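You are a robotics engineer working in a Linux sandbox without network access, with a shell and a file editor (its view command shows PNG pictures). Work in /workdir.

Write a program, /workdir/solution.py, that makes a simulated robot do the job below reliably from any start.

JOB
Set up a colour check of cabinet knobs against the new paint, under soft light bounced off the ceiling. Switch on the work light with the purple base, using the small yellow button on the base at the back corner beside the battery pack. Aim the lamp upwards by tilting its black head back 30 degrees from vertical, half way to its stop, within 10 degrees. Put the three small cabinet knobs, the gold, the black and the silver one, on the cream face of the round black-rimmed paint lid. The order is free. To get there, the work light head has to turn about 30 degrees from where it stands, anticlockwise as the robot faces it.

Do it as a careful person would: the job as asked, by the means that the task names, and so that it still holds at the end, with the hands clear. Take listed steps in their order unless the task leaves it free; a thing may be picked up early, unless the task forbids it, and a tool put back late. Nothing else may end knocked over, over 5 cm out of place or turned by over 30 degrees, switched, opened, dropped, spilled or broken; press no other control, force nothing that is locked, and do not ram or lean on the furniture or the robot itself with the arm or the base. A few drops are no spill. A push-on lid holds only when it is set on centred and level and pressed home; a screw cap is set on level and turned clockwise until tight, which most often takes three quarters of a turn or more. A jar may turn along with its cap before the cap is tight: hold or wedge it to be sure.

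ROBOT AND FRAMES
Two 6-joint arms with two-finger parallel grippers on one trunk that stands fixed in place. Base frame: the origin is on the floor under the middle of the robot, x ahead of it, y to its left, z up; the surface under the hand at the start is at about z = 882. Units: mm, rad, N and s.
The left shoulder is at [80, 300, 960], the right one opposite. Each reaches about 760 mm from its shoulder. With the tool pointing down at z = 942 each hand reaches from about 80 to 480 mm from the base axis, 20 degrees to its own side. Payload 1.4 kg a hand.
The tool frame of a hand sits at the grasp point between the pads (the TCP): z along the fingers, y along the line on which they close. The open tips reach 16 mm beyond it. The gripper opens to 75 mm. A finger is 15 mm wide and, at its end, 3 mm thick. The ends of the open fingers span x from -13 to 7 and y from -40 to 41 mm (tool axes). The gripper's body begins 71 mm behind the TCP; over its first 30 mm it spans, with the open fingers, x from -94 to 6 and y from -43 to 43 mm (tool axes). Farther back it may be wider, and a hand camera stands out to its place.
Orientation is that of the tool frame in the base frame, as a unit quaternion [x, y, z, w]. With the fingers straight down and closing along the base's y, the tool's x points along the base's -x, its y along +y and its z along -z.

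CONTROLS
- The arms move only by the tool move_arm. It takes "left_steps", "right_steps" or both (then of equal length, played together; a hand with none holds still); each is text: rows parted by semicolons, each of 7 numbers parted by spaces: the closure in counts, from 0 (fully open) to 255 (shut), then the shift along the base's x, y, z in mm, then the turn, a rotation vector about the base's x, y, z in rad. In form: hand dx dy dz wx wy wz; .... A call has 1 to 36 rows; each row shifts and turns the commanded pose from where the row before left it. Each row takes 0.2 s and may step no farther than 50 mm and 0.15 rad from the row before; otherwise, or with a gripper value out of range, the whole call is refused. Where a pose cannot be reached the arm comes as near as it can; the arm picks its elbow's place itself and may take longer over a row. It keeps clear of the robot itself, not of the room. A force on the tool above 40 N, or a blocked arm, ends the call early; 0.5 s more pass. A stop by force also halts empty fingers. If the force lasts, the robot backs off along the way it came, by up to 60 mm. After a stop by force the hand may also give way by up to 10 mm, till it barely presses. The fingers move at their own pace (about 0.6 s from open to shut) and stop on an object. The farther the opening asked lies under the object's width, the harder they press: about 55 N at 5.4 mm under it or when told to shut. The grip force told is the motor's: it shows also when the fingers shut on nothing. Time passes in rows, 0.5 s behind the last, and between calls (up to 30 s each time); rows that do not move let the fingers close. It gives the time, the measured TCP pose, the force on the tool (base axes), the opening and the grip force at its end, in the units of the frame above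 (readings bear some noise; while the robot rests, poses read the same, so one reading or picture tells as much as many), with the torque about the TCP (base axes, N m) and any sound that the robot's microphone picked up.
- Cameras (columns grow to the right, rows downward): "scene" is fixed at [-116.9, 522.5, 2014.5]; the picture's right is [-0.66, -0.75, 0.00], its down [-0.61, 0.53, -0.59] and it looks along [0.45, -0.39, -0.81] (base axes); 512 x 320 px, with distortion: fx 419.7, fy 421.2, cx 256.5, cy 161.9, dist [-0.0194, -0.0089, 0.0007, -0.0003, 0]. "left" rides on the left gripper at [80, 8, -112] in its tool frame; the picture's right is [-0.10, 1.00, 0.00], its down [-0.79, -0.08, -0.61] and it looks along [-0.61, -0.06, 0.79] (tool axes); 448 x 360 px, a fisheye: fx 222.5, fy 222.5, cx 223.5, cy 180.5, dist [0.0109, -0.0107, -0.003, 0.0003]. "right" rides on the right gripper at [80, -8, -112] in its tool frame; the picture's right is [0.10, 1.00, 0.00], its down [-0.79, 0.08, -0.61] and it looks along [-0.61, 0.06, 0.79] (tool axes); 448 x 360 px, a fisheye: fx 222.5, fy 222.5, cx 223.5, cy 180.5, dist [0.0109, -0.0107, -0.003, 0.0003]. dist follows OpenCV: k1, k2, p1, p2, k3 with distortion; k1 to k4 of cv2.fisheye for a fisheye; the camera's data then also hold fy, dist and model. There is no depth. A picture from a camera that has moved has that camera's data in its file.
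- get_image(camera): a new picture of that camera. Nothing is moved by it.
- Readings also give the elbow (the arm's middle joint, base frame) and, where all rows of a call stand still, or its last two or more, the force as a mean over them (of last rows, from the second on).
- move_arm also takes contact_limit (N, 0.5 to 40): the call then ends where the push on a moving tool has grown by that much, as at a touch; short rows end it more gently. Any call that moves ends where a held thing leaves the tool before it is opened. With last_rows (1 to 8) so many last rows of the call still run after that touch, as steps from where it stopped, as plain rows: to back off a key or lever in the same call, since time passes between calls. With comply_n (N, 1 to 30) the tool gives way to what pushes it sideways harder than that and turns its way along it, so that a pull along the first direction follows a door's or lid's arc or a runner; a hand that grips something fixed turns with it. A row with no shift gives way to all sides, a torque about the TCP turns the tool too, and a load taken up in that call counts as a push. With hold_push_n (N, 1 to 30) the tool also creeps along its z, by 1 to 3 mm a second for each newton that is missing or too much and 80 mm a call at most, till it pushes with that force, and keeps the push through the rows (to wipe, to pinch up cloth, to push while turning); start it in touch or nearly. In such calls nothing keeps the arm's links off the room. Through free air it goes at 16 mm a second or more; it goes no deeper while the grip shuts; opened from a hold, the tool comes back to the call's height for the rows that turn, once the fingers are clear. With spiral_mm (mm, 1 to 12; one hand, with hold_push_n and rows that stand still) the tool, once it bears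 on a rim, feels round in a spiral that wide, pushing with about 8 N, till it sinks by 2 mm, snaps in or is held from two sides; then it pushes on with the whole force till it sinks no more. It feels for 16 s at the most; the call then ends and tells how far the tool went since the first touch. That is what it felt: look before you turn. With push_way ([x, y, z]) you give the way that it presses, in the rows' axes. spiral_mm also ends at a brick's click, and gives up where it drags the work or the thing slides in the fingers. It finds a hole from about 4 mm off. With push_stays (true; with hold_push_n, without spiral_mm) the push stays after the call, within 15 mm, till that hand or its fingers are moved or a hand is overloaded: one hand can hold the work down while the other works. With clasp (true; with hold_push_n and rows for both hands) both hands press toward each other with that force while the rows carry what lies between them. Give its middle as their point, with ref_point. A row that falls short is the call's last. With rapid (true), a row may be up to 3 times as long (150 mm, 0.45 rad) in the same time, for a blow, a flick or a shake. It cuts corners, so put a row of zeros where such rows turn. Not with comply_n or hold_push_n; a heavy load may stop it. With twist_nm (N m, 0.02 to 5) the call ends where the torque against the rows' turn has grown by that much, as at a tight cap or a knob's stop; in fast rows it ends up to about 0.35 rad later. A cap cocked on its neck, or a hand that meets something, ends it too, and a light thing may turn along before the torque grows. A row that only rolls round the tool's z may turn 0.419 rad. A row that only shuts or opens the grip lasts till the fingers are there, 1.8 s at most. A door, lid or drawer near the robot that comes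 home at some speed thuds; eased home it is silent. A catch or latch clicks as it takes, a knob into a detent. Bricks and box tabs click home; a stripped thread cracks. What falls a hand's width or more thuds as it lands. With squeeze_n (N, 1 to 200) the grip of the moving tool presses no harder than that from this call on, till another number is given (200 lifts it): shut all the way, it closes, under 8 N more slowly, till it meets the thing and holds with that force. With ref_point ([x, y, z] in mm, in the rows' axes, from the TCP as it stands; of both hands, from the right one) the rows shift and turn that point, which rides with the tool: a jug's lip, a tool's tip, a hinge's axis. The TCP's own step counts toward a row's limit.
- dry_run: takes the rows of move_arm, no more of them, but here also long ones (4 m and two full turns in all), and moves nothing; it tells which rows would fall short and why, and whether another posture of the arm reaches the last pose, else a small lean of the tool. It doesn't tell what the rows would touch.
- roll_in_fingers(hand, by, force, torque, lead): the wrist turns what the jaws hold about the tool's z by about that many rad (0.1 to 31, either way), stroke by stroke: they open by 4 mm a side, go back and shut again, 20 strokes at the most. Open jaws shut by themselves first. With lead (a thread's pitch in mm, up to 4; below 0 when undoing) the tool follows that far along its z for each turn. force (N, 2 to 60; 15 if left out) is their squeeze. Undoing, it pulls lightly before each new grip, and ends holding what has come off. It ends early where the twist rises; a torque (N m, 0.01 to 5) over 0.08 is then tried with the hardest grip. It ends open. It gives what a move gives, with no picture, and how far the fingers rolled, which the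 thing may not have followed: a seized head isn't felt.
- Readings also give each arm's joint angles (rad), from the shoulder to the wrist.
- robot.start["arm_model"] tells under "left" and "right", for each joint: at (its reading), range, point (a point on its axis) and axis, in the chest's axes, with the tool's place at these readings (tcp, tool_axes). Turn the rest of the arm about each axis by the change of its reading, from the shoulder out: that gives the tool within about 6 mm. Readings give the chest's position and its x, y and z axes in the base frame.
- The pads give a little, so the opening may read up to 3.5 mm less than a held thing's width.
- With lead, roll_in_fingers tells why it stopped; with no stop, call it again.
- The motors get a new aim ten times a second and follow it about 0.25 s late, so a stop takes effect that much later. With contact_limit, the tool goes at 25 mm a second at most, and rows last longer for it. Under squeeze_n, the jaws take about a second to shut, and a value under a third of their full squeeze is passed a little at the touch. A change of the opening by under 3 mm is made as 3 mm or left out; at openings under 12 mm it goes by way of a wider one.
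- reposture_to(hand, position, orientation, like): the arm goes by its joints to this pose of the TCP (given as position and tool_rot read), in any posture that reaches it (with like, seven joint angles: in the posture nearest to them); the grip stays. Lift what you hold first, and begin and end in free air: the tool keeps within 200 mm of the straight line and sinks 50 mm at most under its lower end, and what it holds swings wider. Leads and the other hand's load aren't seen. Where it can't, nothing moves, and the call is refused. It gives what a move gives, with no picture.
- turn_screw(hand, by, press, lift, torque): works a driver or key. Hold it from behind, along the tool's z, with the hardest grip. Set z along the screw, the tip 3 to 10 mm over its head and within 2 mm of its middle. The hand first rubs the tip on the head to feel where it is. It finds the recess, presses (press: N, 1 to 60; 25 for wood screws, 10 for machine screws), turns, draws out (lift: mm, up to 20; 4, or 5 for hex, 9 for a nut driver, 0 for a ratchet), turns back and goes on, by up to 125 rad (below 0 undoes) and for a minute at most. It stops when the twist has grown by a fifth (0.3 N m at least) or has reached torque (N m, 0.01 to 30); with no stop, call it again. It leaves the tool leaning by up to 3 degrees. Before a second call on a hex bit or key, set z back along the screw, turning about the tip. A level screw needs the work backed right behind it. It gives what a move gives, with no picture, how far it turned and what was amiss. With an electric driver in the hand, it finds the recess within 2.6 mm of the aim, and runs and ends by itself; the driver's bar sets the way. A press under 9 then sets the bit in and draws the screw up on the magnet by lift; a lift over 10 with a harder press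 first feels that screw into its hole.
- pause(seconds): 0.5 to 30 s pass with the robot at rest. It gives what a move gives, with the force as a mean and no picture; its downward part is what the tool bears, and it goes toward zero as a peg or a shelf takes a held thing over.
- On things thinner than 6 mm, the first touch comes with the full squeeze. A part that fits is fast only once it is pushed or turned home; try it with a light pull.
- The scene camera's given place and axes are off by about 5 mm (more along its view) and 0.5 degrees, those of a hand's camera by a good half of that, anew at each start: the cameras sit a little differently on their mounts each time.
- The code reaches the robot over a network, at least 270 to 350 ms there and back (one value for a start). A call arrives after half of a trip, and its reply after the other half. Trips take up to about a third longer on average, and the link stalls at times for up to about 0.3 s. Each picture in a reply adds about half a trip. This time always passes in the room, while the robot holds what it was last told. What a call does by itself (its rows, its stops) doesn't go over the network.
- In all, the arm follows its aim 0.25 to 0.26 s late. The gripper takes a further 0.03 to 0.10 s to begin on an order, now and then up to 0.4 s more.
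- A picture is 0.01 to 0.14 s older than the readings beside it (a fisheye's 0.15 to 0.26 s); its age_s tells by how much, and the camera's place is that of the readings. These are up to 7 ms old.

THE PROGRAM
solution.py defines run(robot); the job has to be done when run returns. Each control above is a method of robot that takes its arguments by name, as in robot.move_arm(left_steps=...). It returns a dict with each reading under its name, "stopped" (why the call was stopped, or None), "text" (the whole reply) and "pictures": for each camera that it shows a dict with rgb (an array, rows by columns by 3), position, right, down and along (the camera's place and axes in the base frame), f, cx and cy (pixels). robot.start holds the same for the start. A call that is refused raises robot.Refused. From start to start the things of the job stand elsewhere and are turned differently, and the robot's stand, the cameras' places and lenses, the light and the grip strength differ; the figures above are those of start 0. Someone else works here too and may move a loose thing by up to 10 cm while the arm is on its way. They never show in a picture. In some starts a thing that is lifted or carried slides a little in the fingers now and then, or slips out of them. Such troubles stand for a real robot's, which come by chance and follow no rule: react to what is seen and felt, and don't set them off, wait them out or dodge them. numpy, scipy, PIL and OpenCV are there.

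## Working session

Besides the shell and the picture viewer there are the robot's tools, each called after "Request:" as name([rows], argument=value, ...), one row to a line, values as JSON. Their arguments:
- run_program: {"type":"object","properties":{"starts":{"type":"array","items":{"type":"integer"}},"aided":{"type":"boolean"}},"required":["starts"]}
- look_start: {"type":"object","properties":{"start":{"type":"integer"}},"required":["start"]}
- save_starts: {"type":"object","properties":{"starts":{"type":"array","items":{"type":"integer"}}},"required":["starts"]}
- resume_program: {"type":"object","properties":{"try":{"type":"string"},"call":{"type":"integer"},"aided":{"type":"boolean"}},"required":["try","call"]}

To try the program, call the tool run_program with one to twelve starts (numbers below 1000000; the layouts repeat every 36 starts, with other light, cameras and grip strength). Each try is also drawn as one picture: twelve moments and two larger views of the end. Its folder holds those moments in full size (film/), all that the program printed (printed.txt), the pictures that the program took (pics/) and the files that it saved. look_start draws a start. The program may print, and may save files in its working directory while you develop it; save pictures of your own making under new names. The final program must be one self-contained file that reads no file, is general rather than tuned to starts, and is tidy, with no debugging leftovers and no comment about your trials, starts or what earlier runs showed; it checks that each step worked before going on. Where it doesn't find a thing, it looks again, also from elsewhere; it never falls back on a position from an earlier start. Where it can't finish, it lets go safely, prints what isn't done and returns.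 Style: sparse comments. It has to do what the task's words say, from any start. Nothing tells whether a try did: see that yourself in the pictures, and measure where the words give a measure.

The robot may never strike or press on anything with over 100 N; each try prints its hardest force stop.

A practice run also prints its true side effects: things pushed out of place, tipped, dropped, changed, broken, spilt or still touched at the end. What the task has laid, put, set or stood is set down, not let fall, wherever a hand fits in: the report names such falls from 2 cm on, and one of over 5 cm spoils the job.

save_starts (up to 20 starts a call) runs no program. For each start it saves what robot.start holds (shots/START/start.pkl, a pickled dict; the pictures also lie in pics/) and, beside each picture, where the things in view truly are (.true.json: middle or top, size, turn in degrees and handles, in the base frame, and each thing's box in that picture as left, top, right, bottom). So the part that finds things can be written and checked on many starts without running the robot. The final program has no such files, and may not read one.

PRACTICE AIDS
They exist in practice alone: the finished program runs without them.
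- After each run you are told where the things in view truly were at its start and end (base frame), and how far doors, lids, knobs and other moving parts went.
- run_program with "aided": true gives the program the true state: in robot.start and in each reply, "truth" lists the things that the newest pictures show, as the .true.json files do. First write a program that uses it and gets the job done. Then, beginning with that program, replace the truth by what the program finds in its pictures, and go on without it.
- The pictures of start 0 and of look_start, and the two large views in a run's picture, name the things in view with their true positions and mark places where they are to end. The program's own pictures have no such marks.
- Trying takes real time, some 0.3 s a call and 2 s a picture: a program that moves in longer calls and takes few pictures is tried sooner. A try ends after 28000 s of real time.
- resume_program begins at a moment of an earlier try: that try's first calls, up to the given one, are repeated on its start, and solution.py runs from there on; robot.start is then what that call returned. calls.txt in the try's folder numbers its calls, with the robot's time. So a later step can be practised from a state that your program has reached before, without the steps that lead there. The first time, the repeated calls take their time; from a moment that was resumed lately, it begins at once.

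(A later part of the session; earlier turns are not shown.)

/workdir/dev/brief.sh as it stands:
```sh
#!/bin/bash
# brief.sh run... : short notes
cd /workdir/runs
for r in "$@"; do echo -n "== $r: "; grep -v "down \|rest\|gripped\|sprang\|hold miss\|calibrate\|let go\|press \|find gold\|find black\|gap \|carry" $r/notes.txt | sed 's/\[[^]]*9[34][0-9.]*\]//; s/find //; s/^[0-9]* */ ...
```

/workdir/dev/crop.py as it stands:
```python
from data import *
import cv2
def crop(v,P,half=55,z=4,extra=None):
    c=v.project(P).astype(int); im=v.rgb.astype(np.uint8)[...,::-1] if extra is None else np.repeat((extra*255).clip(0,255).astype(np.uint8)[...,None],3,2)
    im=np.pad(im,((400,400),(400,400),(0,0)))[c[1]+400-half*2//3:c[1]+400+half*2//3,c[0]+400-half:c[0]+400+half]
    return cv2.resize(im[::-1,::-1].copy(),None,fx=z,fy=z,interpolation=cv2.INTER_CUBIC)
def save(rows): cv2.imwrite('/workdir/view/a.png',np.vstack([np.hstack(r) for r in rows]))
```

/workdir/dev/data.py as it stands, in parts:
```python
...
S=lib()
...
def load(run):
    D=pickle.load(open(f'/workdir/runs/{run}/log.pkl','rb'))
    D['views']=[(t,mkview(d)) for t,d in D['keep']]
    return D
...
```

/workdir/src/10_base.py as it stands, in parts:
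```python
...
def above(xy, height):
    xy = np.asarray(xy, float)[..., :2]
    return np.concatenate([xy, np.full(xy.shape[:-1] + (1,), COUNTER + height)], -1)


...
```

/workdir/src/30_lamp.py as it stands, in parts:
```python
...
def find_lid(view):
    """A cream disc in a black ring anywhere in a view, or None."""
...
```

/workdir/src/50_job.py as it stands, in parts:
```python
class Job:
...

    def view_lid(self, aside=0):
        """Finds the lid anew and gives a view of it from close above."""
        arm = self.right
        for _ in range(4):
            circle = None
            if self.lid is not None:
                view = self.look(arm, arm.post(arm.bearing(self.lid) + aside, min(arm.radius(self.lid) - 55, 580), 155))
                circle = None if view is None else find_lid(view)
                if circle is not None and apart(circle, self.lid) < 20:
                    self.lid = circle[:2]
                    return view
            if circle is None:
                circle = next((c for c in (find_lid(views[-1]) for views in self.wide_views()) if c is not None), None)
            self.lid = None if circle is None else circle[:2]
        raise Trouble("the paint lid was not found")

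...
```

Request:
run_program(starts=[47,48,49,50,51,52,53,54], aided=true)

```text
start 47: the program ran to its end; ended at 408 s after 188 calls; force stops 0; side effects: none; picture: runs/012_start47/film.png
truly, at the start (base frame, mm): work light button middle [553.0, 12.0, 948.0], slid to -0.0 (shut 0.0, open 3.0); work light head middle [609.0, -109.0, 1030.0], turned to 0.0 degrees (shut 0.0, open 60.0); cabinet knob middle [422.0, -292.0, 929.0], turned -119.0 degrees; paint can lid middle [635.0, -322.0, 918.0], turned -90.0 degrees; cabinet knob middle [405.0, -116.0, 929.0], turned -26.0 degrees; cabinet knob middle [490.0, -336.0, 929.0], turned 110.0 degrees; flat screwdriver middle [529.0, -422.0, 929.0], turned 18.0 degrees; terry rag middle [540.0, 364.0, 927.0], its own corners [[456.0, 401.0, 922.0], [426.0, 358.0, 925.0], [596.0, 360.0, 933.0], [644.0, 413.0, 919.0]], 35% lying open; dishwasher rinse button middle [388.0, -525.0, 755.0], slid to -0.0 (shut 0.0, open 3.0); dishwasher start button middle [388.0, -585.0, 755.0], slid to -0.0 (shut 0.0, open 3.0); peninsula top drawer middle [605.0, 176.0, 774.0], slid to 0.0 (shut 0.0, open 400.0); work light middle [570.0, -70.0, 980.0], turned 45.0 degrees; battery pack middle [545.0, -45.0, 968.0], turned 45.0 degrees; dishwasher cancel button middle [388.0, -645.0, 755.0], slid to -0.0 (shut 0.0, open 3.0); small terry rag middle [690.0, 301.0, 929.0], its own corners [[719.0, 398.0, 921.0], [686.0, 390.0, 933.0], [666.0, 215.0, 925.0], [719.0, 201.0, 918.0]], 33% lying open; dishwasher door middle [417.0, -395.0, 496.0], turned to -0.0 degrees (shut 0.0, open 88.0)
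truly, at the end (base frame, mm): work light button middle [553.0, 12.0, 948.0], slid to -0.0 (shut 0.0, open 3.0); work light head middle [609.0, -109.0, 1030.0], turned to 29.3 degrees (shut 0.0, open 60.0); cabinet knob middle [640.0, -338.0, 936.0], turned -125.0 degrees; paint can lid middle [635.0, -322.0, 918.0], turned -90.0 degrees; cabinet knob middle [604.0, -313.0, 936.0], turned -56.0 degrees; cabinet knob middle [641.0, -289.0, 936.0], turned 115.0 degrees; flat screwdriver middle [529.0, -422.0, 929.0], turned 18.0 degrees; paint brush middle [498.0, -705.0, 959.0], turned -170.0 degrees; paint pail middle [696.0, -477.0, 998.0], turned -90.0 degrees; roller cover middle [502.0, -791.0, 982.0], turned -162.0 degrees
truly, parts that move: work light button slides from 0 (shut) to 3 (open) mm: -0 at the start, -0 to 1.2 on the way, -0 at the end; work light head turns from 0 (shut) to 60 (open) degrees: 0 at the start, 0 to 29.3 on the way, 29.3 at the end; dishwasher rinse button slides from 0 (shut) to 3 (open) mm: -0 at the start, -0 to -0 on the way, -0 at the end; dishwasher start button slides from 0 (shut) to 3 (open) mm: -0 at the start, -0 to -0 on the way, -0 at the end; peninsula top drawer slides from 0 (shut) to 400 (open) mm: 0 at the start, 0 to 0 on the way, 0 at the end; dishwasher cancel button slides from 0 (shut) to 3 (open) mm: -0 at the start, -0 to -0 on the way, -0 at the end; dishwasher door turns from 0 (shut) to 88 (open) degrees: -0 at the start, -0 to -0 on the way, -0 at the end

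start 48: the program ran to its end; ended at 408 s after 189 calls; force stops 0; side effects: none; picture: runs/012_start48/film.png
truly, at the start (base frame, mm): work light button middle [553.0, 212.0, 948.0], slid to -0.0 (shut 0.0, open 3.0); work light head middle [609.0, 91.0, 1030.0], turned to 0.0 degrees (shut 0.0, open 60.0); cabinet knob middle [455.0, -85.0, 929.0], turned -75.0 degrees; paint can lid middle [635.0, -122.0, 918.0], turned -90.0 degrees; cabinet knob middle [419.0, -18.0, 929.0], turned -29.0 degrees; cabinet knob middle [515.0, -132.0, 929.0], turned 39.0 degrees; dishwasher rinse button middle [388.0, -325.0, 755.0], slid to -0.0 (shut 0.0, open 3.0); dishwasher start button middle [388.0, -385.0, 755.0], slid to -0.0 (shut 0.0, open 3.0); flat screwdriver middle [529.0, -222.0, 929.0], turned 18.0 degrees; dishwasher cancel button middle [388.0, -445.0, 755.0], slid to -0.0 (shut 0.0, open 3.0); paint brush middle [498.0, -505.0, 959.0], turned -170.0 degrees; battery pack middle [545.0, 155.0, 968.0], turned 45.0 degrees; work light middle [570.0, 130.0, 980.0], turned 45.0 degrees; peninsula top drawer middle [605.0, 376.0, 774.0], slid to 0.0 (shut 0.0, open 400.0); terry rag middle [540.0, 564.0, 927.0], its own corners [[456.0, 601.0, 922.0], [426.0, 558.0, 925.0], [596.0, 560.0, 933.0], [644.0, 613.0, 919.0]], 35% lying open; painting set box middle [555.0, -550.0, 949.0], turned -169.0 degrees
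truly, at the end (base frame, mm): work light button middle [554.0, 212.0, 948.0], slid to -0.0 (shut 0.0, open 3.0); work light head middle [609.0, 91.0, 1030.0], turned to 29.7 degrees (shut 0.0, open 60.0); cabinet knob middle [647.0, -135.0, 936.0], turned -88.0 degrees; paint can lid middle [635.0, -122.0, 918.0], turned -90.0 degrees; cabinet knob middle [603.0, -123.0, 936.0], turned -49.0 degrees; cabinet knob middle [632.0, -88.0, 936.0], turned 40.0 degrees; paint brush middle [498.0, -505.0, 959.0], turned -170.0 degrees; roller cover middle [502.0, -591.0, 982.0], turned -162.0 degrees; flat screwdriver middle [529.0, -222.0, 929.0], turned 18.0 degrees; cardboard insert middle [555.0, -550.0, 935.0], turned -169.0 degrees; painting set box middle [555.0, -550.0, 949.0], turned -169.0 degrees; dishwasher start button middle [388.0, -385.0, 755.0], slid to -0.0 (shut 0.0, open 3.0); dishwasher cancel button middle [388.0, -445.0, 755.0], slid to -0.0 (shut 0.0, open 3.0); dishwasher rinse button middle [388.0, -325.0, 755.0], slid to -0.0 (shut 0.0, open 3.0); plaster flake middle [287.0, -752.0, 916.0], turned -40.0 degrees; crumpled shrink wrap middle [410.0, -766.0, 929.0], its own corners [[324.0, -705.0, 921.0], [352.0, -840.0, 923.0], [479.0, -819.0, 917.0], [462.0, -701.0, 915.0]], 47% lying open
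truly, parts that move: work light button slides from 0 (shut) to 3 (open) mm: -0 at the start, -0 to 0.9 on the way, -0 at the end; work light head turns from 0 (shut) to 60 (open) degrees: 0 at the start, 0 to 29.7 on the way, 29.7 at the end; dishwasher rinse button slides from 0 (shut) to 3 (open) mm: -0 at the start, -0 to -0 on the way, -0 at the end; dishwasher start button slides from 0 (shut) to 3 (open) mm: -0 at the start, -0 to -0 on the way, -0 at the end; dishwasher cancel button slides from 0 (shut) to 3 (open) mm: -0 at the start, -0 to -0 on the way, -0 at the end; peninsula top drawer slides from 0 (shut) to 400 (open) mm: 0 at the start, 0 to 0 on the way, 0 at the end

start 49: the program ran to its end; ended at 460 s after 207 calls; force stops 0; side effects: none; picture: runs/012_start49/film.png
truly, at the start (base frame, mm): work light button middle [553.0, 262.0, 948.0], slid to -0.0 (shut 0.0, open 3.0); work light head middle [609.0, 141.0, 1030.0], turned to 0.0 degrees (shut 0.0, open 60.0); cabinet knob middle [517.0, -15.0, 929.0], turned -97.0 degrees; paint can lid middle [635.0, -72.0, 918.0], turned -90.0 degrees; cabinet knob middle [411.0, 146.0, 929.0], turned -46.0 degrees; cabinet knob middle [406.0, -69.0, 929.0], turned 65.0 degrees; dishwasher rinse button middle [388.0, -275.0, 755.0], slid to -0.0 (shut 0.0, open 3.0); dishwasher start button middle [388.0, -335.0, 755.0], slid to -0.0 (shut 0.0, open 3.0); dishwasher cancel button middle [388.0, -395.0, 755.0], slid to -0.0 (shut 0.0, open 3.0); flat screwdriver middle [529.0, -172.0, 929.0], turned 18.0 degrees; paint brush middle [498.0, -455.0, 959.0], turned -170.0 degrees; battery pack middle [545.0, 205.0, 968.0], turned 45.0 degrees; work light middle [570.0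, 180.0, 980.0], turned 45.0 degrees; painting set box middle [555.0, -500.0, 949.0], turned -169.0 degrees; cardboard insert middle [555.0, -500.0, 935.0], turned -169.0 degrees; roller cover middle [502.0, -541.0, 982.0], turned -162.0 degrees
truly, at the end (base frame, mm): work light button middle [553.0, 262.0, 948.0], slid to -0.0 (shut 0.0, open 3.0); work light head middle [609.0, 141.0, 1030.0], turned to 29.9 degrees (shut 0.0, open 60.0); cabinet knob middle [633.0, -37.0, 936.0], turned -109.0 degrees; paint can lid middle [635.0, -72.0, 918.0], turned -90.0 degrees; cabinet knob middle [603.0, -75.0, 936.0], turned -76.0 degrees; cabinet knob middle [651.0, -83.0, 936.0], turned 50.0 degrees; paint brush middle [498.0, -455.0, 959.0], turned -170.0 degrees; roller cover middle [502.0, -541.0, 982.0], turned -162.0 degrees; cardboard insert middle [555.0, -500.0, 935.0], turned -169.0 degrees; painting set box middle [555.0, -500.0, 949.0], turned -169.0 degrees; plaster flake middle [287.0, -702.0, 916.0], turned -40.0 degrees; flat screwdriver middle [529.0, -172.0, 929.0], turned 18.0 degrees; dishwasher cancel button middle [388.0, -395.0, 755.0], slid to -0.0 (shut 0.0, open 3.0); dishwasher start button middle [388.0, -335.0, 755.0], slid to -0.0 (shut 0.0, open 3.0); crumpled shrink wrap middle [410.0, -716.0, 929.0], its own corners [[324.0, -655.0, 921.0], [352.0, -790.0, 923.0], [479.0, -769.0, 917.0], [462.0, -651.0, 915.0]], 47% lying open; dishwasher rinse button middle [388.0, -275.0, 755.0], slid to -0.0 (shut 0.0, open 3.0)
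truly, parts that move: work light button slides from 0 (shut) to 3 (open) mm: -0 at the start, -0 to 1.1 on the way, -0 at the end; work light head turns from 0 (shut) to 60 (open) degrees: 0 at the start, 0 to 29.9 on the way, 29.9 at the end; dishwasher rinse button slides from 0 (shut) to 3 (open) mm: -0 at the start, -0 to -0 on the way, -0 at the end; dishwasher start button slides from 0 (shut) to 3 (open) mm: -0 at the start, -0 to -0 on the way, -0 at the end; dishwasher cancel button slides from 0 (shut) to 3 (open) mm: -0 at the start, -0 to -0 on the way, -0 at the end; peninsula top drawer slides from 0 (shut) to 400 (open) mm: 0 at the start, 0 to 0 on the way, 0 at the end

start 50: the program ran to its end; ended at 402 s after 184 calls; force stops 0; side effects: none; picture: runs/012_start50/film.png
truly, at the start (base frame, mm): work light button middle [553.0, 262.0, 948.0], slid to -0.0 (shut 0.0, open 3.0); work light head middle [609.0, 141.0, 1030.0], turned to 0.0 degrees (shut 0.0, open 60.0); cabinet knob middle [517.0, -19.0, 929.0], turned -176.0 degrees; paint can lid middle [635.0, -72.0, 918.0], turned -90.0 degrees; cabinet knob middle [436.0, 18.0, 929.0], turned 158.0 degrees; cabinet knob middle [410.0, -88.0, 929.0], turned -53.0 degrees; dishwasher rinse button middle [388.0, -275.0, 755.0], slid to -0.0 (shut 0.0, open 3.0); dishwasher start button middle [388.0, -335.0, 755.0], slid to -0.0 (shut 0.0, open 3.0); dishwasher cancel button middle [388.0, -395.0, 755.0], slid to -0.0 (shut 0.0, open 3.0); flat screwdriver middle [529.0, -172.0, 929.0], turned 18.0 degrees; paint brush middle [498.0, -455.0, 959.0], turned -170.0 degrees; battery pack middle [545.0, 205.0, 968.0], turned 45.0 degrees; work light middle [570.0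, 180.0, 980.0], turned 45.0 degrees; painting set box middle [555.0, -500.0, 949.0], turned -169.0 degrees; cardboard insert middle [555.0, -500.0, 935.0], turned -169.0 degrees; roller cover middle [502.0, -541.0, 982.0], turned -162.0 degrees
truly, at the end (base frame, mm): work light button middle [553.0, 262.0, 948.0], slid to -0.0 (shut 0.0, open 3.0); work light head middle [610.0, 142.0, 1030.0], turned to 29.3 degrees (shut 0.0, open 60.0); cabinet knob middle [622.0, -42.0, 936.0], turned 177.0 degrees; paint can lid middle [635.0, -72.0, 918.0], turned -90.0 degrees; cabinet knob middle [640.0, -88.0, 936.0], turned 138.0 degrees; cabinet knob middle [592.0, -80.0, 936.0], turned -61.0 degrees; paint brush middle [498.0, -455.0, 959.0], turned -170.0 degrees; roller cover middle [502.0, -541.0, 982.0], turned -162.0 degrees; plaster flake middle [287.0, -702.0, 916.0], turned -40.0 degrees; cardboard insert middle [555.0, -500.0, 935.0], turned -169.0 degrees; painting set box middle [555.0, -500.0, 949.0], turned -169.0 degrees; dishwasher cancel button middle [388.0, -395.0, 755.0], slid to -0.0 (shut 0.0, open 3.0); flat screwdriver middle [529.0, -172.0, 929.0], turned 18.0 degrees; dishwasher start button middle [388.0, -335.0, 755.0], slid to -0.0 (shut 0.0, open 3.0); crumpled shrink wrap middle [410.0, -716.0, 929.0], its own corners [[324.0, -655.0, 921.0], [352.0, -790.0, 923.0], [479.0, -769.0, 917.0], [462.0, -651.0, 915.0]], 47% lying open; dishwasher rinse button middle [388.0, -275.0, 755.0], slid to -0.0 (shut 0.0, open 3.0)
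truly, parts that move: work light button slides from 0 (shut) to 3 (open) mm: -0 at the start, -0 to 1 on the way, -0 at the end; work light head turns from 0 (shut) to 60 (open) degrees: 0 at the start, 0 to 29.3 on the way, 29.3 at the end; dishwasher rinse button slides from 0 (shut) to 3 (open) mm: -0 at the start, -0 to -0 on the way, -0 at the end; dishwasher start button slides from 0 (shut) to 3 (open) mm: -0 at the start, -0 to -0 on the way, -0 at the end; dishwasher cancel button slides from 0 (shut) to 3 (open) mm: -0 at the start, -0 to -0 on the way, -0 at the end; peninsula top drawer slides from 0 (shut) to 400 (open) mm: 0 at the start, 0 to 0 on the way, 0 at the end

start 51: the program ran to its end; ended at 403 s after 183 calls; force stops 0; side effects: none; picture: runs/012_start51/film.png
truly, at the start (base frame, mm): work light button middle [553.0, 212.0, 948.0], slid to -0.0 (shut 0.0, open 3.0); work light head middle [609.0, 91.0, 1030.0], turned to 0.0 degrees (shut 0.0, open 60.0); cabinet knob middle [514.0, -90.0, 929.0], turned 179.0 degrees; paint can lid middle [635.0, -122.0, 918.0], turned -90.0 degrees; cabinet knob middle [420.0, -32.0, 929.0], turned -157.0 degrees; cabinet knob middle [444.0, -118.0, 929.0], turned -174.0 degrees; dishwasher rinse button middle [388.0, -325.0, 755.0], slid to -0.0 (shut 0.0, open 3.0); dishwasher start button middle [388.0, -385.0, 755.0], slid to -0.0 (shut 0.0, open 3.0); flat screwdriver middle [529.0, -222.0, 929.0], turned 18.0 degrees; dishwasher cancel button middle [388.0, -445.0, 755.0], slid to -0.0 (shut 0.0, open 3.0); paint brush middle [498.0, -505.0, 959.0], turned -170.0 degrees; battery pack middle [545.0, 155.0, 968.0], turned 45.0 degrees; work light middle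 [570.0, 130.0, 980.0], turned 45.0 degrees; peninsula top drawer middle [605.0, 376.0, 774.0], slid to 0.0 (shut 0.0, open 400.0); terry rag middle [540.0, 564.0, 927.0], its own corners [[456.0, 601.0, 922.0], [426.0, 558.0, 925.0], [596.0, 560.0, 933.0], [644.0, 613.0, 919.0]], 35% lying open; painting set box middle [555.0, -550.0, 949.0], turned -169.0 degrees
truly, at the end (base frame, mm): work light button middle [553.0, 212.0, 948.0], slid to -0.0 (shut 0.0, open 3.0); work light head middle [609.0, 91.0, 1030.0], turned to 28.7 degrees (shut 0.0, open 60.0); cabinet knob middle [634.0, -89.0, 936.0], turned 173.0 degrees; paint can lid middle [635.0, -122.0, 918.0], turned -90.0 degrees; cabinet knob middle [601.0, -125.0, 936.0], turned -175.0 degrees; cabinet knob middle [646.0, -136.0, 936.0], turned 176.0 degrees; paint brush middle [498.0, -505.0, 959.0], turned -170.0 degrees; roller cover middle [502.0, -591.0, 982.0], turned -162.0 degrees; flat screwdriver middle [529.0, -222.0, 929.0], turned 18.0 degrees; cardboard insert middle [555.0, -550.0, 935.0], turned -169.0 degrees; painting set box middle [555.0, -550.0, 949.0], turned -169.0 degrees; dishwasher start button middle [388.0, -385.0, 755.0], slid to -0.0 (shut 0.0, open 3.0); dishwasher rinse button middle [388.0, -325.0, 755.0], slid to -0.0 (shut 0.0, open 3.0); plaster flake middle [287.0, -752.0, 916.0], turned -40.0 degrees; crumpled shrink wrap middle [410.0, -766.0, 929.0], its own corners [[324.0, -705.0, 921.0], [352.0, -840.0, 923.0], [479.0, -819.0, 917.0], [462.0, -701.0, 915.0]], 47% lying open
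truly, parts that move: work light button slides from 0 (shut) to 3 (open) mm: -0 at the start, -0 to 2.7 on the way, -0 at the end; work light head turns from 0 (shut) to 60 (open) degrees: 0 at the start, 0 to 28.7 on the way, 28.7 at the end; dishwasher rinse button slides from 0 (shut) to 3 (open) mm: -0 at the start, -0 to -0 on the way, -0 at the end; dishwasher start button slides from 0 (shut) to 3 (open) mm: -0 at the start, -0 to -0 on the way, -0 at the end; dishwasher cancel button slides from 0 (shut) to 3 (open) mm: -0 at the start, -0 to -0 on the way, -0 at the end; peninsula top drawer slides from 0 (shut) to 400 (open) mm: 0 at the start, 0 to 0 on the way, 0 at the end

start 52: the program ran to its end; ended at 401 s after 181 calls; force stops 0; side effects: none; picture: runs/012_start52/film.png
truly, at the start (base frame, mm): work light button middle [553.0, 112.0, 948.0], slid to -0.0 (shut 0.0, open 3.0); work light head middle [609.0, -9.0, 1030.0], turned to 0.0 degrees (shut 0.0, open 60.0); cabinet knob middle [525.0, -128.0, 929.0], turned -117.0 degrees; paint can lid middle [635.0, -222.0, 918.0], turned -90.0 degrees; cabinet knob middle [410.0, -104.0, 929.0], turned 141.0 degrees; cabinet knob middle [457.0, -193.0, 929.0], turned -77.0 degrees; flat screwdriver middle [529.0, -322.0, 929.0], turned 18.0 degrees; dishwasher rinse button middle [388.0, -425.0, 755.0], slid to -0.0 (shut 0.0, open 3.0); dishwasher start button middle [388.0, -485.0, 755.0], slid to -0.0 (shut 0.0, open 3.0); dishwasher cancel button middle [388.0, -545.0, 755.0], slid to -0.0 (shut 0.0, open 3.0); terry rag middle [540.0, 464.0, 927.0], its own corners [[456.0, 501.0, 922.0], [426.0, 458.0, 925.0], [596.0, 460.0, 933.0], [644.0, 513.0, 919.0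]], 35% lying open; peninsula top drawer middle [605.0, 276.0, 774.0], slid to 0.0 (shut 0.0, open 400.0); battery pack middle [545.0, 55.0, 968.0], turned 45.0 degrees; paint brush middle [498.0, -605.0, 959.0], turned -170.0 degrees; work light middle [570.0, 30.0, 980.0], turned 45.0 degrees; small terry rag middle [690.0, 401.0, 929.0], its own corners [[719.0, 498.0, 921.0], [686.0, 490.0, 933.0], [666.0, 315.0, 925.0], [719.0, 301.0, 918.0]], 33% lying open
truly, at the end (base frame, mm): work light button middle [553.0, 112.0, 948.0], slid to -0.0 (shut 0.0, open 3.0); work light head middle [609.0, -9.0, 1030.0], turned to 28.8 degrees (shut 0.0, open 60.0); cabinet knob middle [637.0, -191.0, 936.0], turned -127.0 degrees; paint can lid middle [635.0, -222.0, 918.0], turned -90.0 degrees; cabinet knob middle [600.0, -219.0, 936.0], turned 122.0 degrees; cabinet knob middle [642.0, -238.0, 936.0], turned -86.0 degrees; flat screwdriver middle [529.0, -322.0, 929.0], turned 18.0 degrees; paint brush middle [498.0, -605.0, 959.0], turned -170.0 degrees; dishwasher rinse button middle [388.0, -425.0, 755.0], slid to -0.0 (shut 0.0, open 3.0); roller cover middle [502.0, -691.0, 982.0], turned -162.0 degrees; terry rag middle [540.0, 464.0, 927.0], its own corners [[456.0, 501.0, 922.0], [426.0, 458.0, 925.0], [596.0, 460.0, 933.0], [644.0, 513.0, 919.0]], 35% lying open; cardboard insert middle [555.0, -650.0, 935.0], turned -169.0 degrees; painting set box middle [555.0, -650.0, 949.0], turned -169.0 degrees; paint pail middle [695.0, -376.0, 998.0], turned -90.0 degrees
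truly, parts that move: work light button slides from 0 (shut) to 3 (open) mm: -0 at the start, -0 to 1.6 on the way, -0 at the end; work light head turns from 0 (shut) to 60 (open) degrees: 0 at the start, 0 to 28.8 on the way, 28.8 at the end; dishwasher rinse button slides from 0 (shut) to 3 (open) mm: -0 at the start, -0 to -0 on the way, -0 at the end; dishwasher start button slides from 0 (shut) to 3 (open) mm: -0 at the start, -0 to -0 on the way, -0 at the end; dishwasher cancel button slides from 0 (shut) to 3 (open) mm: -0 at the start, -0 to -0 on the way, -0 at the end; peninsula top drawer slides from 0 (shut) to 400 (open) mm: 0 at the start, 0 to 0 on the way, 0 at the end; dishwasher door turns from 0 (shut) to 88 (open) degrees: -0 at the start, -0 to -0 on the way, -0 at the end

start 53: the program ran to its end; ended at 403 s after 181 calls; force stops 0; side effects: none; picture: runs/012_start53/film.png
truly, at the start (base frame, mm): work light button middle [553.0, 212.0, 948.0], slid to -0.0 (shut 0.0, open 3.0); work light head middle [609.0, 91.0, 1030.0], turned to 0.0 degrees (shut 0.0, open 60.0); cabinet knob middle [513.0, -69.0, 929.0], turned -23.0 degrees; paint can lid middle [635.0, -122.0, 918.0], turned -90.0 degrees; cabinet knob middle [429.0, 72.0, 929.0], turned -151.0 degrees; cabinet knob middle [447.0, -108.0, 929.0], turned -27.0 degrees; dishwasher rinse button middle [388.0, -325.0, 755.0], slid to -0.0 (shut 0.0, open 3.0); dishwasher start button middle [388.0, -385.0, 755.0], slid to -0.0 (shut 0.0, open 3.0); flat screwdriver middle [529.0, -222.0, 929.0], turned 18.0 degrees; dishwasher cancel button middle [388.0, -445.0, 755.0], slid to -0.0 (shut 0.0, open 3.0); paint brush middle [498.0, -505.0, 959.0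], turned -170.0 degrees; battery pack middle [545.0, 155.0, 968.0], turned 45.0 degrees; work light middle [570.0, 130.0, 980.0], turned 45.0 degrees; peninsula top drawer middle [605.0, 376.0, 774.0], slid to 0.0 (shut 0.0, open 400.0); terry rag middle [540.0, 564.0, 927.0], its own corners [[456.0, 601.0, 922.0], [426.0, 558.0, 925.0], [596.0, 560.0, 933.0], [644.0, 613.0, 919.0]], 35% lying open; painting set box middle [555.0, -550.0, 949.0], turned -169.0 degrees
truly, at the end (base frame, mm): work light button middle [553.0, 212.0, 948.0], slid to -0.0 (shut 0.0, open 3.0); work light head middle [609.0, 91.0, 1030.0], turned to 28.8 degrees (shut 0.0, open 60.0); cabinet knob middle [633.0, -89.0, 936.0], turned -29.0 degrees; paint can lid middle [635.0, -122.0, 918.0], turned -90.0 degrees; cabinet knob middle [597.0, -124.0, 936.0], turned -178.0 degrees; cabinet knob middle [641.0, -137.0, 936.0], turned -37.0 degrees; paint brush middle [498.0, -505.0, 959.0], turned -170.0 degrees; flat screwdriver middle [529.0, -222.0, 929.0], turned 18.0 degrees; roller cover middle [502.0, -591.0, 982.0], turned -162.0 degrees; dishwasher rinse button middle [388.0, -325.0, 755.0], slid to -0.0 (shut 0.0, open 3.0); cardboard insert middle [555.0, -550.0, 935.0], turned -169.0 degrees; painting set box middle [555.0, -550.0, 949.0], turned -169.0 degrees; terry rag middle [540.0, 564.0, 927.0], its own corners [[456.0, 601.0, 922.0], [426.0, 558.0, 925.0], [596.0, 560.0, 933.0], [644.0, 613.0, 919.0]], 35% lying open; plaster flake middle [287.0, -752.0, 916.0], turned -40.0 degrees; crumpled shrink wrap middle [410.0, -766.0, 929.0], its own corners [[324.0, -705.0, 921.0], [352.0, -840.0, 923.0], [479.0, -819.0, 917.0], [462.0, -701.0, 915.0]], 47% lying open
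truly, parts that move: work light button slides from 0 (shut) to 3 (open) mm: -0 at the start, -0 to 1.3 on the way, -0 at the end; work light head turns from 0 (shut) to 60 (open) degrees: 0 at the start, 0 to 28.8 on the way, 28.8 at the end; dishwasher rinse button slides from 0 (shut) to 3 (open) mm: -0 at the start, -0 to -0 on the way, -0 at the end; dishwasher start button slides from 0 (shut) to 3 (open) mm: -0 at the start, -0 to -0 on the way, -0 at the end; dishwasher cancel button slides from 0 (shut) to 3 (open) mm: -0 at the start, -0 to -0 on the way, -0 at the end; peninsula top drawer slides from 0 (shut) to 400 (open) mm: 0 at the start, 0 to 0 on the way, 0 at the end

start 54: the program ran to its end; ended at 394 s after 182 calls; force stops 0; side effects: none; picture: runs/012_start54/film.png
truly, at the start (base frame, mm): work light button middle [553.0, 212.0, 948.0], slid to -0.0 (shut 0.0, open 3.0); work light head middle [609.0, 91.0, 1030.0], turned to 0.0 degrees (shut 0.0, open 60.0); cabinet knob middle [512.0, -36.0, 929.0], turned -8.0 degrees; paint can lid middle [635.0, -122.0, 918.0], turned -90.0 degrees; cabinet knob middle [399.0, 93.0, 929.0], turned 107.0 degrees; cabinet knob middle [401.0, -139.0, 929.0], turned -13.0 degrees; dishwasher rinse button middle [388.0, -325.0, 755.0], slid to -0.0 (shut 0.0, open 3.0); dishwasher start button middle [388.0, -385.0, 755.0], slid to -0.0 (shut 0.0, open 3.0); flat screwdriver middle [529.0, -222.0, 929.0], turned 18.0 degrees; dishwasher cancel button middle [388.0, -445.0, 755.0], slid to -0.0 (shut 0.0, open 3.0); paint brush middle [498.0, -505.0, 959.0], turned -170.0 degrees; battery pack middle [545.0, 155.0, 968.0], turned 45.0 degrees; work light middle [570.0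, 130.0, 980.0], turned 45.0 degrees; peninsula top drawer middle [605.0, 376.0, 774.0], slid to 0.0 (shut 0.0, open 400.0); terry rag middle [540.0, 564.0, 927.0], its own corners [[456.0, 601.0, 922.0], [426.0, 558.0, 925.0], [596.0, 560.0, 933.0], [644.0, 613.0, 919.0]], 35% lying open; painting set box middle [555.0, -550.0, 949.0], turned -169.0 degrees
truly, at the end (base frame, mm): work light button middle [553.0, 212.0, 948.0], slid to -0.0 (shut 0.0, open 3.0); work light head middle [609.0, 91.0, 1030.0], turned to 28.8 degrees (shut 0.0, open 60.0); cabinet knob middle [633.0, -89.0, 936.0], turned -19.0 degrees; paint can lid middle [635.0, -122.0, 918.0], turned -90.0 degrees; cabinet knob middle [601.0, -124.0, 936.0], turned 76.0 degrees; cabinet knob middle [645.0, -135.0, 936.0], turned -23.0 degrees; paint brush middle [498.0, -505.0, 959.0], turned -170.0 degrees; roller cover middle [502.0, -591.0, 982.0], turned -162.0 degrees; flat screwdriver middle [529.0, -222.0, 929.0], turned 18.0 degrees; cardboard insert middle [555.0, -550.0, 935.0], turned -169.0 degrees; painting set box middle [555.0, -550.0, 949.0], turned -169.0 degrees; dishwasher start button middle [388.0, -385.0, 755.0], slid to -0.0 (shut 0.0, open 3.0); dishwasher rinse button middle [388.0, -325.0, 755.0], slid to -0.0 (shut 0.0, open 3.0); plaster flake middle [287.0, -752.0, 916.0], turned -40.0 degrees; crumpled shrink wrap middle [410.0, -766.0, 929.0], its own corners [[324.0, -705.0, 921.0], [352.0, -840.0, 923.0], [479.0, -819.0, 917.0], [462.0, -701.0, 915.0]], 47% lying open
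truly, parts that move: work light button slides from 0 (shut) to 3 (open) mm: -0 at the start, -0 to 1.6 on the way, -0 at the end; work light head turns from 0 (shut) to 60 (open) degrees: 0 at the start, 0 to 28.8 on the way, 28.8 at the end; dishwasher rinse button slides from 0 (shut) to 3 (open) mm: -0 at the start, -0 to -0 on the way, -0 at the end; dishwasher start button slides from 0 (shut) to 3 (open) mm: -0 at the start, -0 to -0 on the way, -0 at the end; dishwasher cancel button slides from 0 (shut) to 3 (open) mm: -0 at the start, -0 to -0 on the way, -0 at the end; peninsula top drawer slides from 0 (shut) to 400 (open) mm: 0 at the start, 0 to 0 on the way, 0 at the end
```

```bash
cd /workdir; grep -h "TROUBLE\|LOST" runs/012*/notes.txt; grep "glow" runs/012*/notes.txt | sed 's/.*start//'; dev/brief.sh 012_start47 012_start49; cd dev; python3 - <<'P'
from crop import *
rows=[];r=[]
for s in range(47,55):
    D=load(f'012_start{s}')
    lid=np.median([l for l in (S.find_lid(v) for t,v in D['views'][:5] if t=='survey') if l is not None],axis=0)
    v=[v for t,v in D['views'] if t=='view_lid'][-1]
    im=crop(v,S.above(lid,10),90,2); cv2.putText(im,str(s),(5,20),0,0.6,(0,0,255),2); r.append(im)
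    v=[v for t,v in D['views'] if t=='glow'][-1]
    r.append(cv2.resize(v.rgb.astype(np.uint8)[:290,:,::-1][::-1,::-1],(360,240)))
    if len(r)==4: rows.append(r); r=[]
save(rows)
P
```

```text
61 TROUBLE the silver knob is not where it was
47/notes.txt:187 glow 0.38156778 0.8778528 1
48/notes.txt:188 glow 0.42641747 1.0466266 1
49/notes.txt:206 glow 0.4370542 1.1754574 1
50/notes.txt:183 glow 0.47519344 1.1231089 1
51/notes.txt:182 glow 0.3627424 1.0293623 1
52/notes.txt:180 glow 0.37725848 0.9693939 1
53/notes.txt:180 glow 0.4275146 1.0334214 1
54/notes.txt:181 glow 0.45321336 1.1372545 1
== 012_start47: silver 4 0.71;silver 1 0.82;silver 1 0.71;pick silver 34 0 [ 1. -0.1 0.6];silver 1 0.49;stock silver [ 8. 32.] black [-232. 205.] gold [-209. 29.] [];pick gold 34 0 [-0.4 -0.5 -0. ];silver 1 0.49;stock silver [ 7. 32.] gold [ 5. -16.] black [-232. 205.] [];pick black 34 0 [ 1.9 -0.5 1. ];silver 1 0.49;stock silver [ 8. 32.] gold [ 5. -17.] black [-30. 8.] [];lamp;head 62 1.2;head 62 31.8;lamp True;button 46 [3.5 0.5 0. ];button 46 [3.8 0.8 0. ];glow 0.38156778 0.8778528 1;

== 012_start49: silver 4 0.66;pick gold 46 5 [-1.9 -0.5 -1.8];silver 1 0.67;stock gold [-1. 35.] black [-226. 218.] silver [-228. 4.] [];silver 1 0.72;silver 1 0.50;TROUBLE the silver knob is not where it was;silver 1 0.68;stock gold [-1. 35.] black [-226. 218.] silver [-229. 4.] [];silver 1 0.72;silver 1 0.53;pick silver 45 0 [1.7 0.1 0.6];silver 1 0.43;stock silver [ 17. -12.] gold [-1. 35.] black [-226. 218.] [];pick black 36 0 [-2.2 0.1 -3. ];silver 1 0.37;stock black [-32. -2.] silver [ 17. -12.] gold [-1. 35.] [];lamp;head 70 1.;head 72 31.;lamp True;button 44 [3.3 0.8 0. ];button 44 [2.5 0.5 0. ];glow 0.4370542 1.1754574 1;
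```

View /workdir/view/a.png

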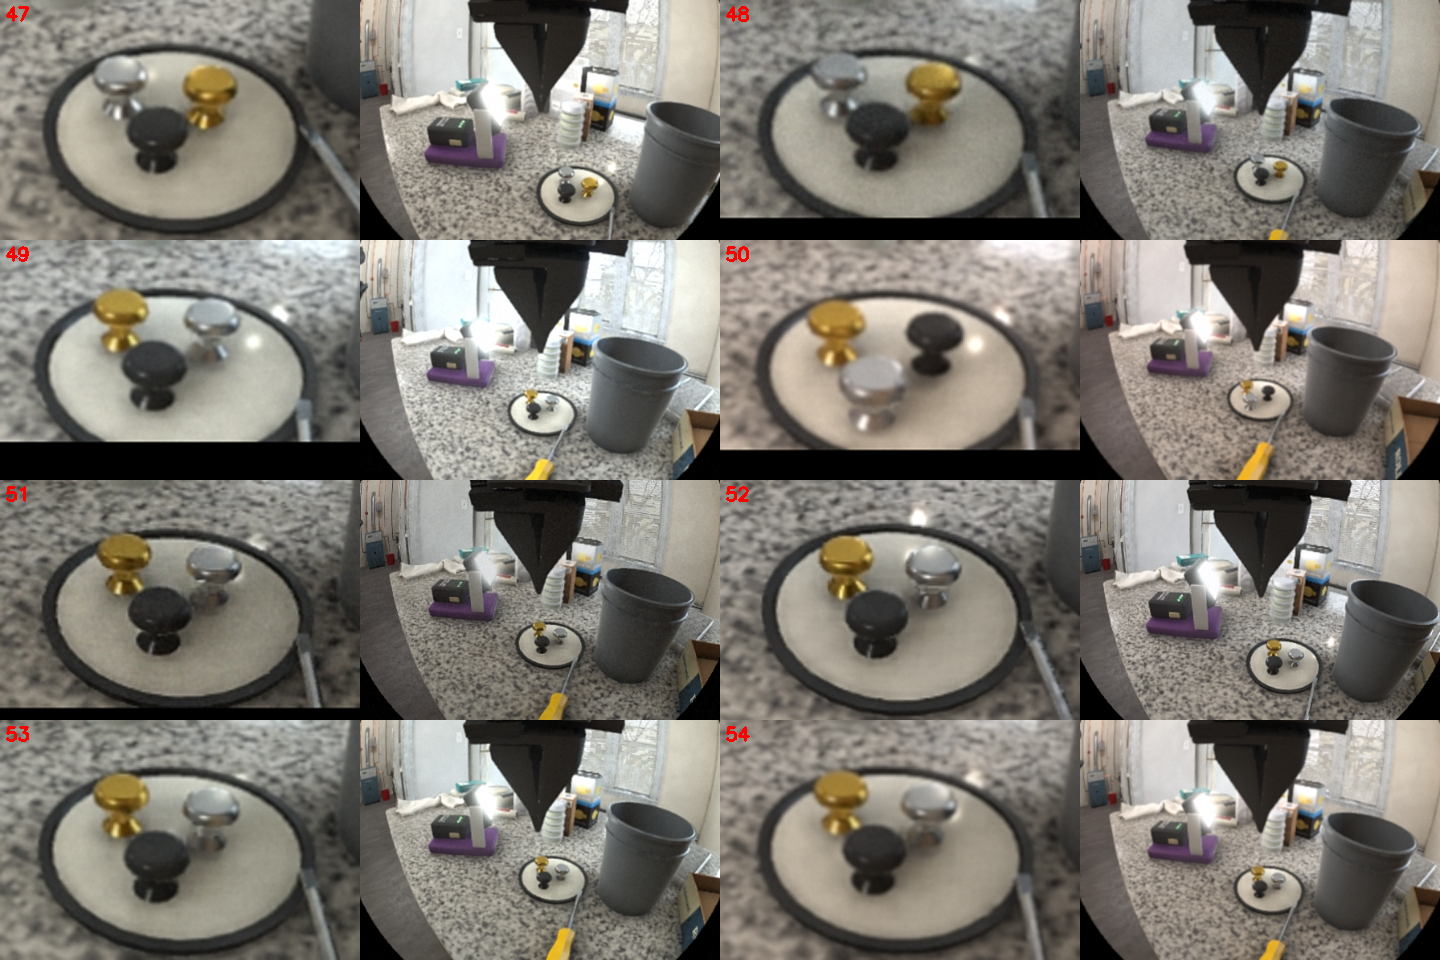

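```bash
cd /workdir; python3 - <<'P'
import json,glob
for s in (11,16,7,3,13):
    for f in glob.glob(f'/workdir/shots/{s}/pics/*.true.json'):
        for t in json.load(open(f)):
            if 'pail' in t['name']: print(s,t)
P
cd dev; python3 - <<'P'
from data import *
for run in ('012_start47','012_start52','011_start11','012_start49'):
    D=load(run); last={}
    for i,(n,k,o) in enumerate(D['log'],1):
        for t in o.get('truth',[]) or []:
            if t['name'] in('paint pail','paint can lid','work light'):
                if last.get(t['name'])!=t['centre']: print(run,i,o['t'],t['name'],t['centre'],t['size']); last[t['name']]=t['centre']
P
grep "down\|let go\|pick\|stock" ../runs/012_start49/notes.txt | sed -n 9,18p; grep "down\|let go\|pick\|stock" ../runs/011_start11/notes.txt | sed -n 1,6p
```

```text
012_start47 1 2.9 paint can lid [635.0, -322.0, 918.0] [150.0, 150.0, 7.0]
012_start47 1 2.9 work light [570.0, -70.0, 980.0] [124.0, 180.0, 130.0]
012_start47 2 5.6 paint pail [695.0, -475.0, 998.0] [164.0, 160.0, 165.0]
012_start47 76 159.0 paint pail [696.0, -477.0, 998.0] [164.0, 160.0, 165.0]
012_start52 1 2.9 paint can lid [635.0, -222.0, 918.0] [150.0, 150.0, 7.0]
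012_start52 1 2.9 work light [570.0, 30.0, 980.0] [124.0, 180.0, 130.0]
012_start52 2 5.6 paint pail [695.0, -375.0, 998.0] [164.0, 160.0, 165.0]
012_start52 77 162.5 paint pail [695.0, -376.0, 998.0] [164.0, 160.0, 165.0]
011_start11 1 2.9 paint can lid [635.0, -322.0, 918.0] [150.0, 150.0, 7.0]
011_start11 1 2.9 work light [570.0, -70.0, 980.0] [124.0, 180.0, 130.0]
011_start11 2 5.7 paint pail [695.0, -475.0, 998.0] [164.0, 160.0, 165.0]
011_start11 92 187.4 paint pail [696.0, -479.0, 998.0] [164.0, 160.0, 165.0]
011_start11 93 190.3 paint pail [697.0, -479.0, 998.0] [164.0, 160.0, 165.0]
011_start11 124 249.4 paint can lid [636.0, -322.0, 918.0] [150.0, 150.0, 7.0]
012_start49 1 2.9 paint can lid [635.0, -72.0, 918.0] [150.0, 150.0, 7.0]
012_start49 1 2.9 work light [570.0, 180.0, 980.0] [124.0, 180.0, 130.0]
012_start49 3 10.0 paint pail [695.0, -225.0, 998.0] [164.0, 160.0, 165.0]
72 stock [622.4 -74. ] gold [-1. 35.] black [-226.  218.] silver [-229.    4.] []
83 pick silver tilt 45 aside 0 miss [1.7 0.1 0.6]
92    down [-0.2 -0.1 7.6] 0.45 [3.1 1. 1.8]
93    down [-0.6 -0.2 1.6] 0.00 [2.2 1.3 0.4]
94    down [-0.4 -0.2 0.8] 1.66 [0.3 0.3 0. ]
95    down [ 0.5 0.1 -0.1] 3.30 [0.4 0.5 2.1]
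96    down [ 2.7 0.9 -0.6] 5.31 [3.3 1.6 2.8]
97 let go [632.1 -88.7 940.1]
106 stock [622.7 -73.9] silver [ 17. -12.] gold [-1. 35.] black [-226.  218.] []
119 pick black tilt 36 aside 0 miss [-2.2 0.1 -3. ]
30 pick silver tilt 34 aside 0 miss [ 1.8 -0.6 0.3]
41    down [ 1. -0.1 0.1] 1.83 [9.5 0.3 3. ]
42    down [ 0.9 -0.1 0.2] 4.50 [8.4 0.2 2.9]
43    down [ 0.7 -0.1 -0. ] 6.72 [ 9.2 -0.5 4.1]
47 let go [ 641.8 -318. 953. ]
61 stock [ 637.3 -349.5] silver [16. 32.] gold [-212.   32.] black [-229.  209.] []Traceback (most recent call last):
  File "<stdin>", line 5, in <module>
TypeError: string indices must be integers, not 'str'
```

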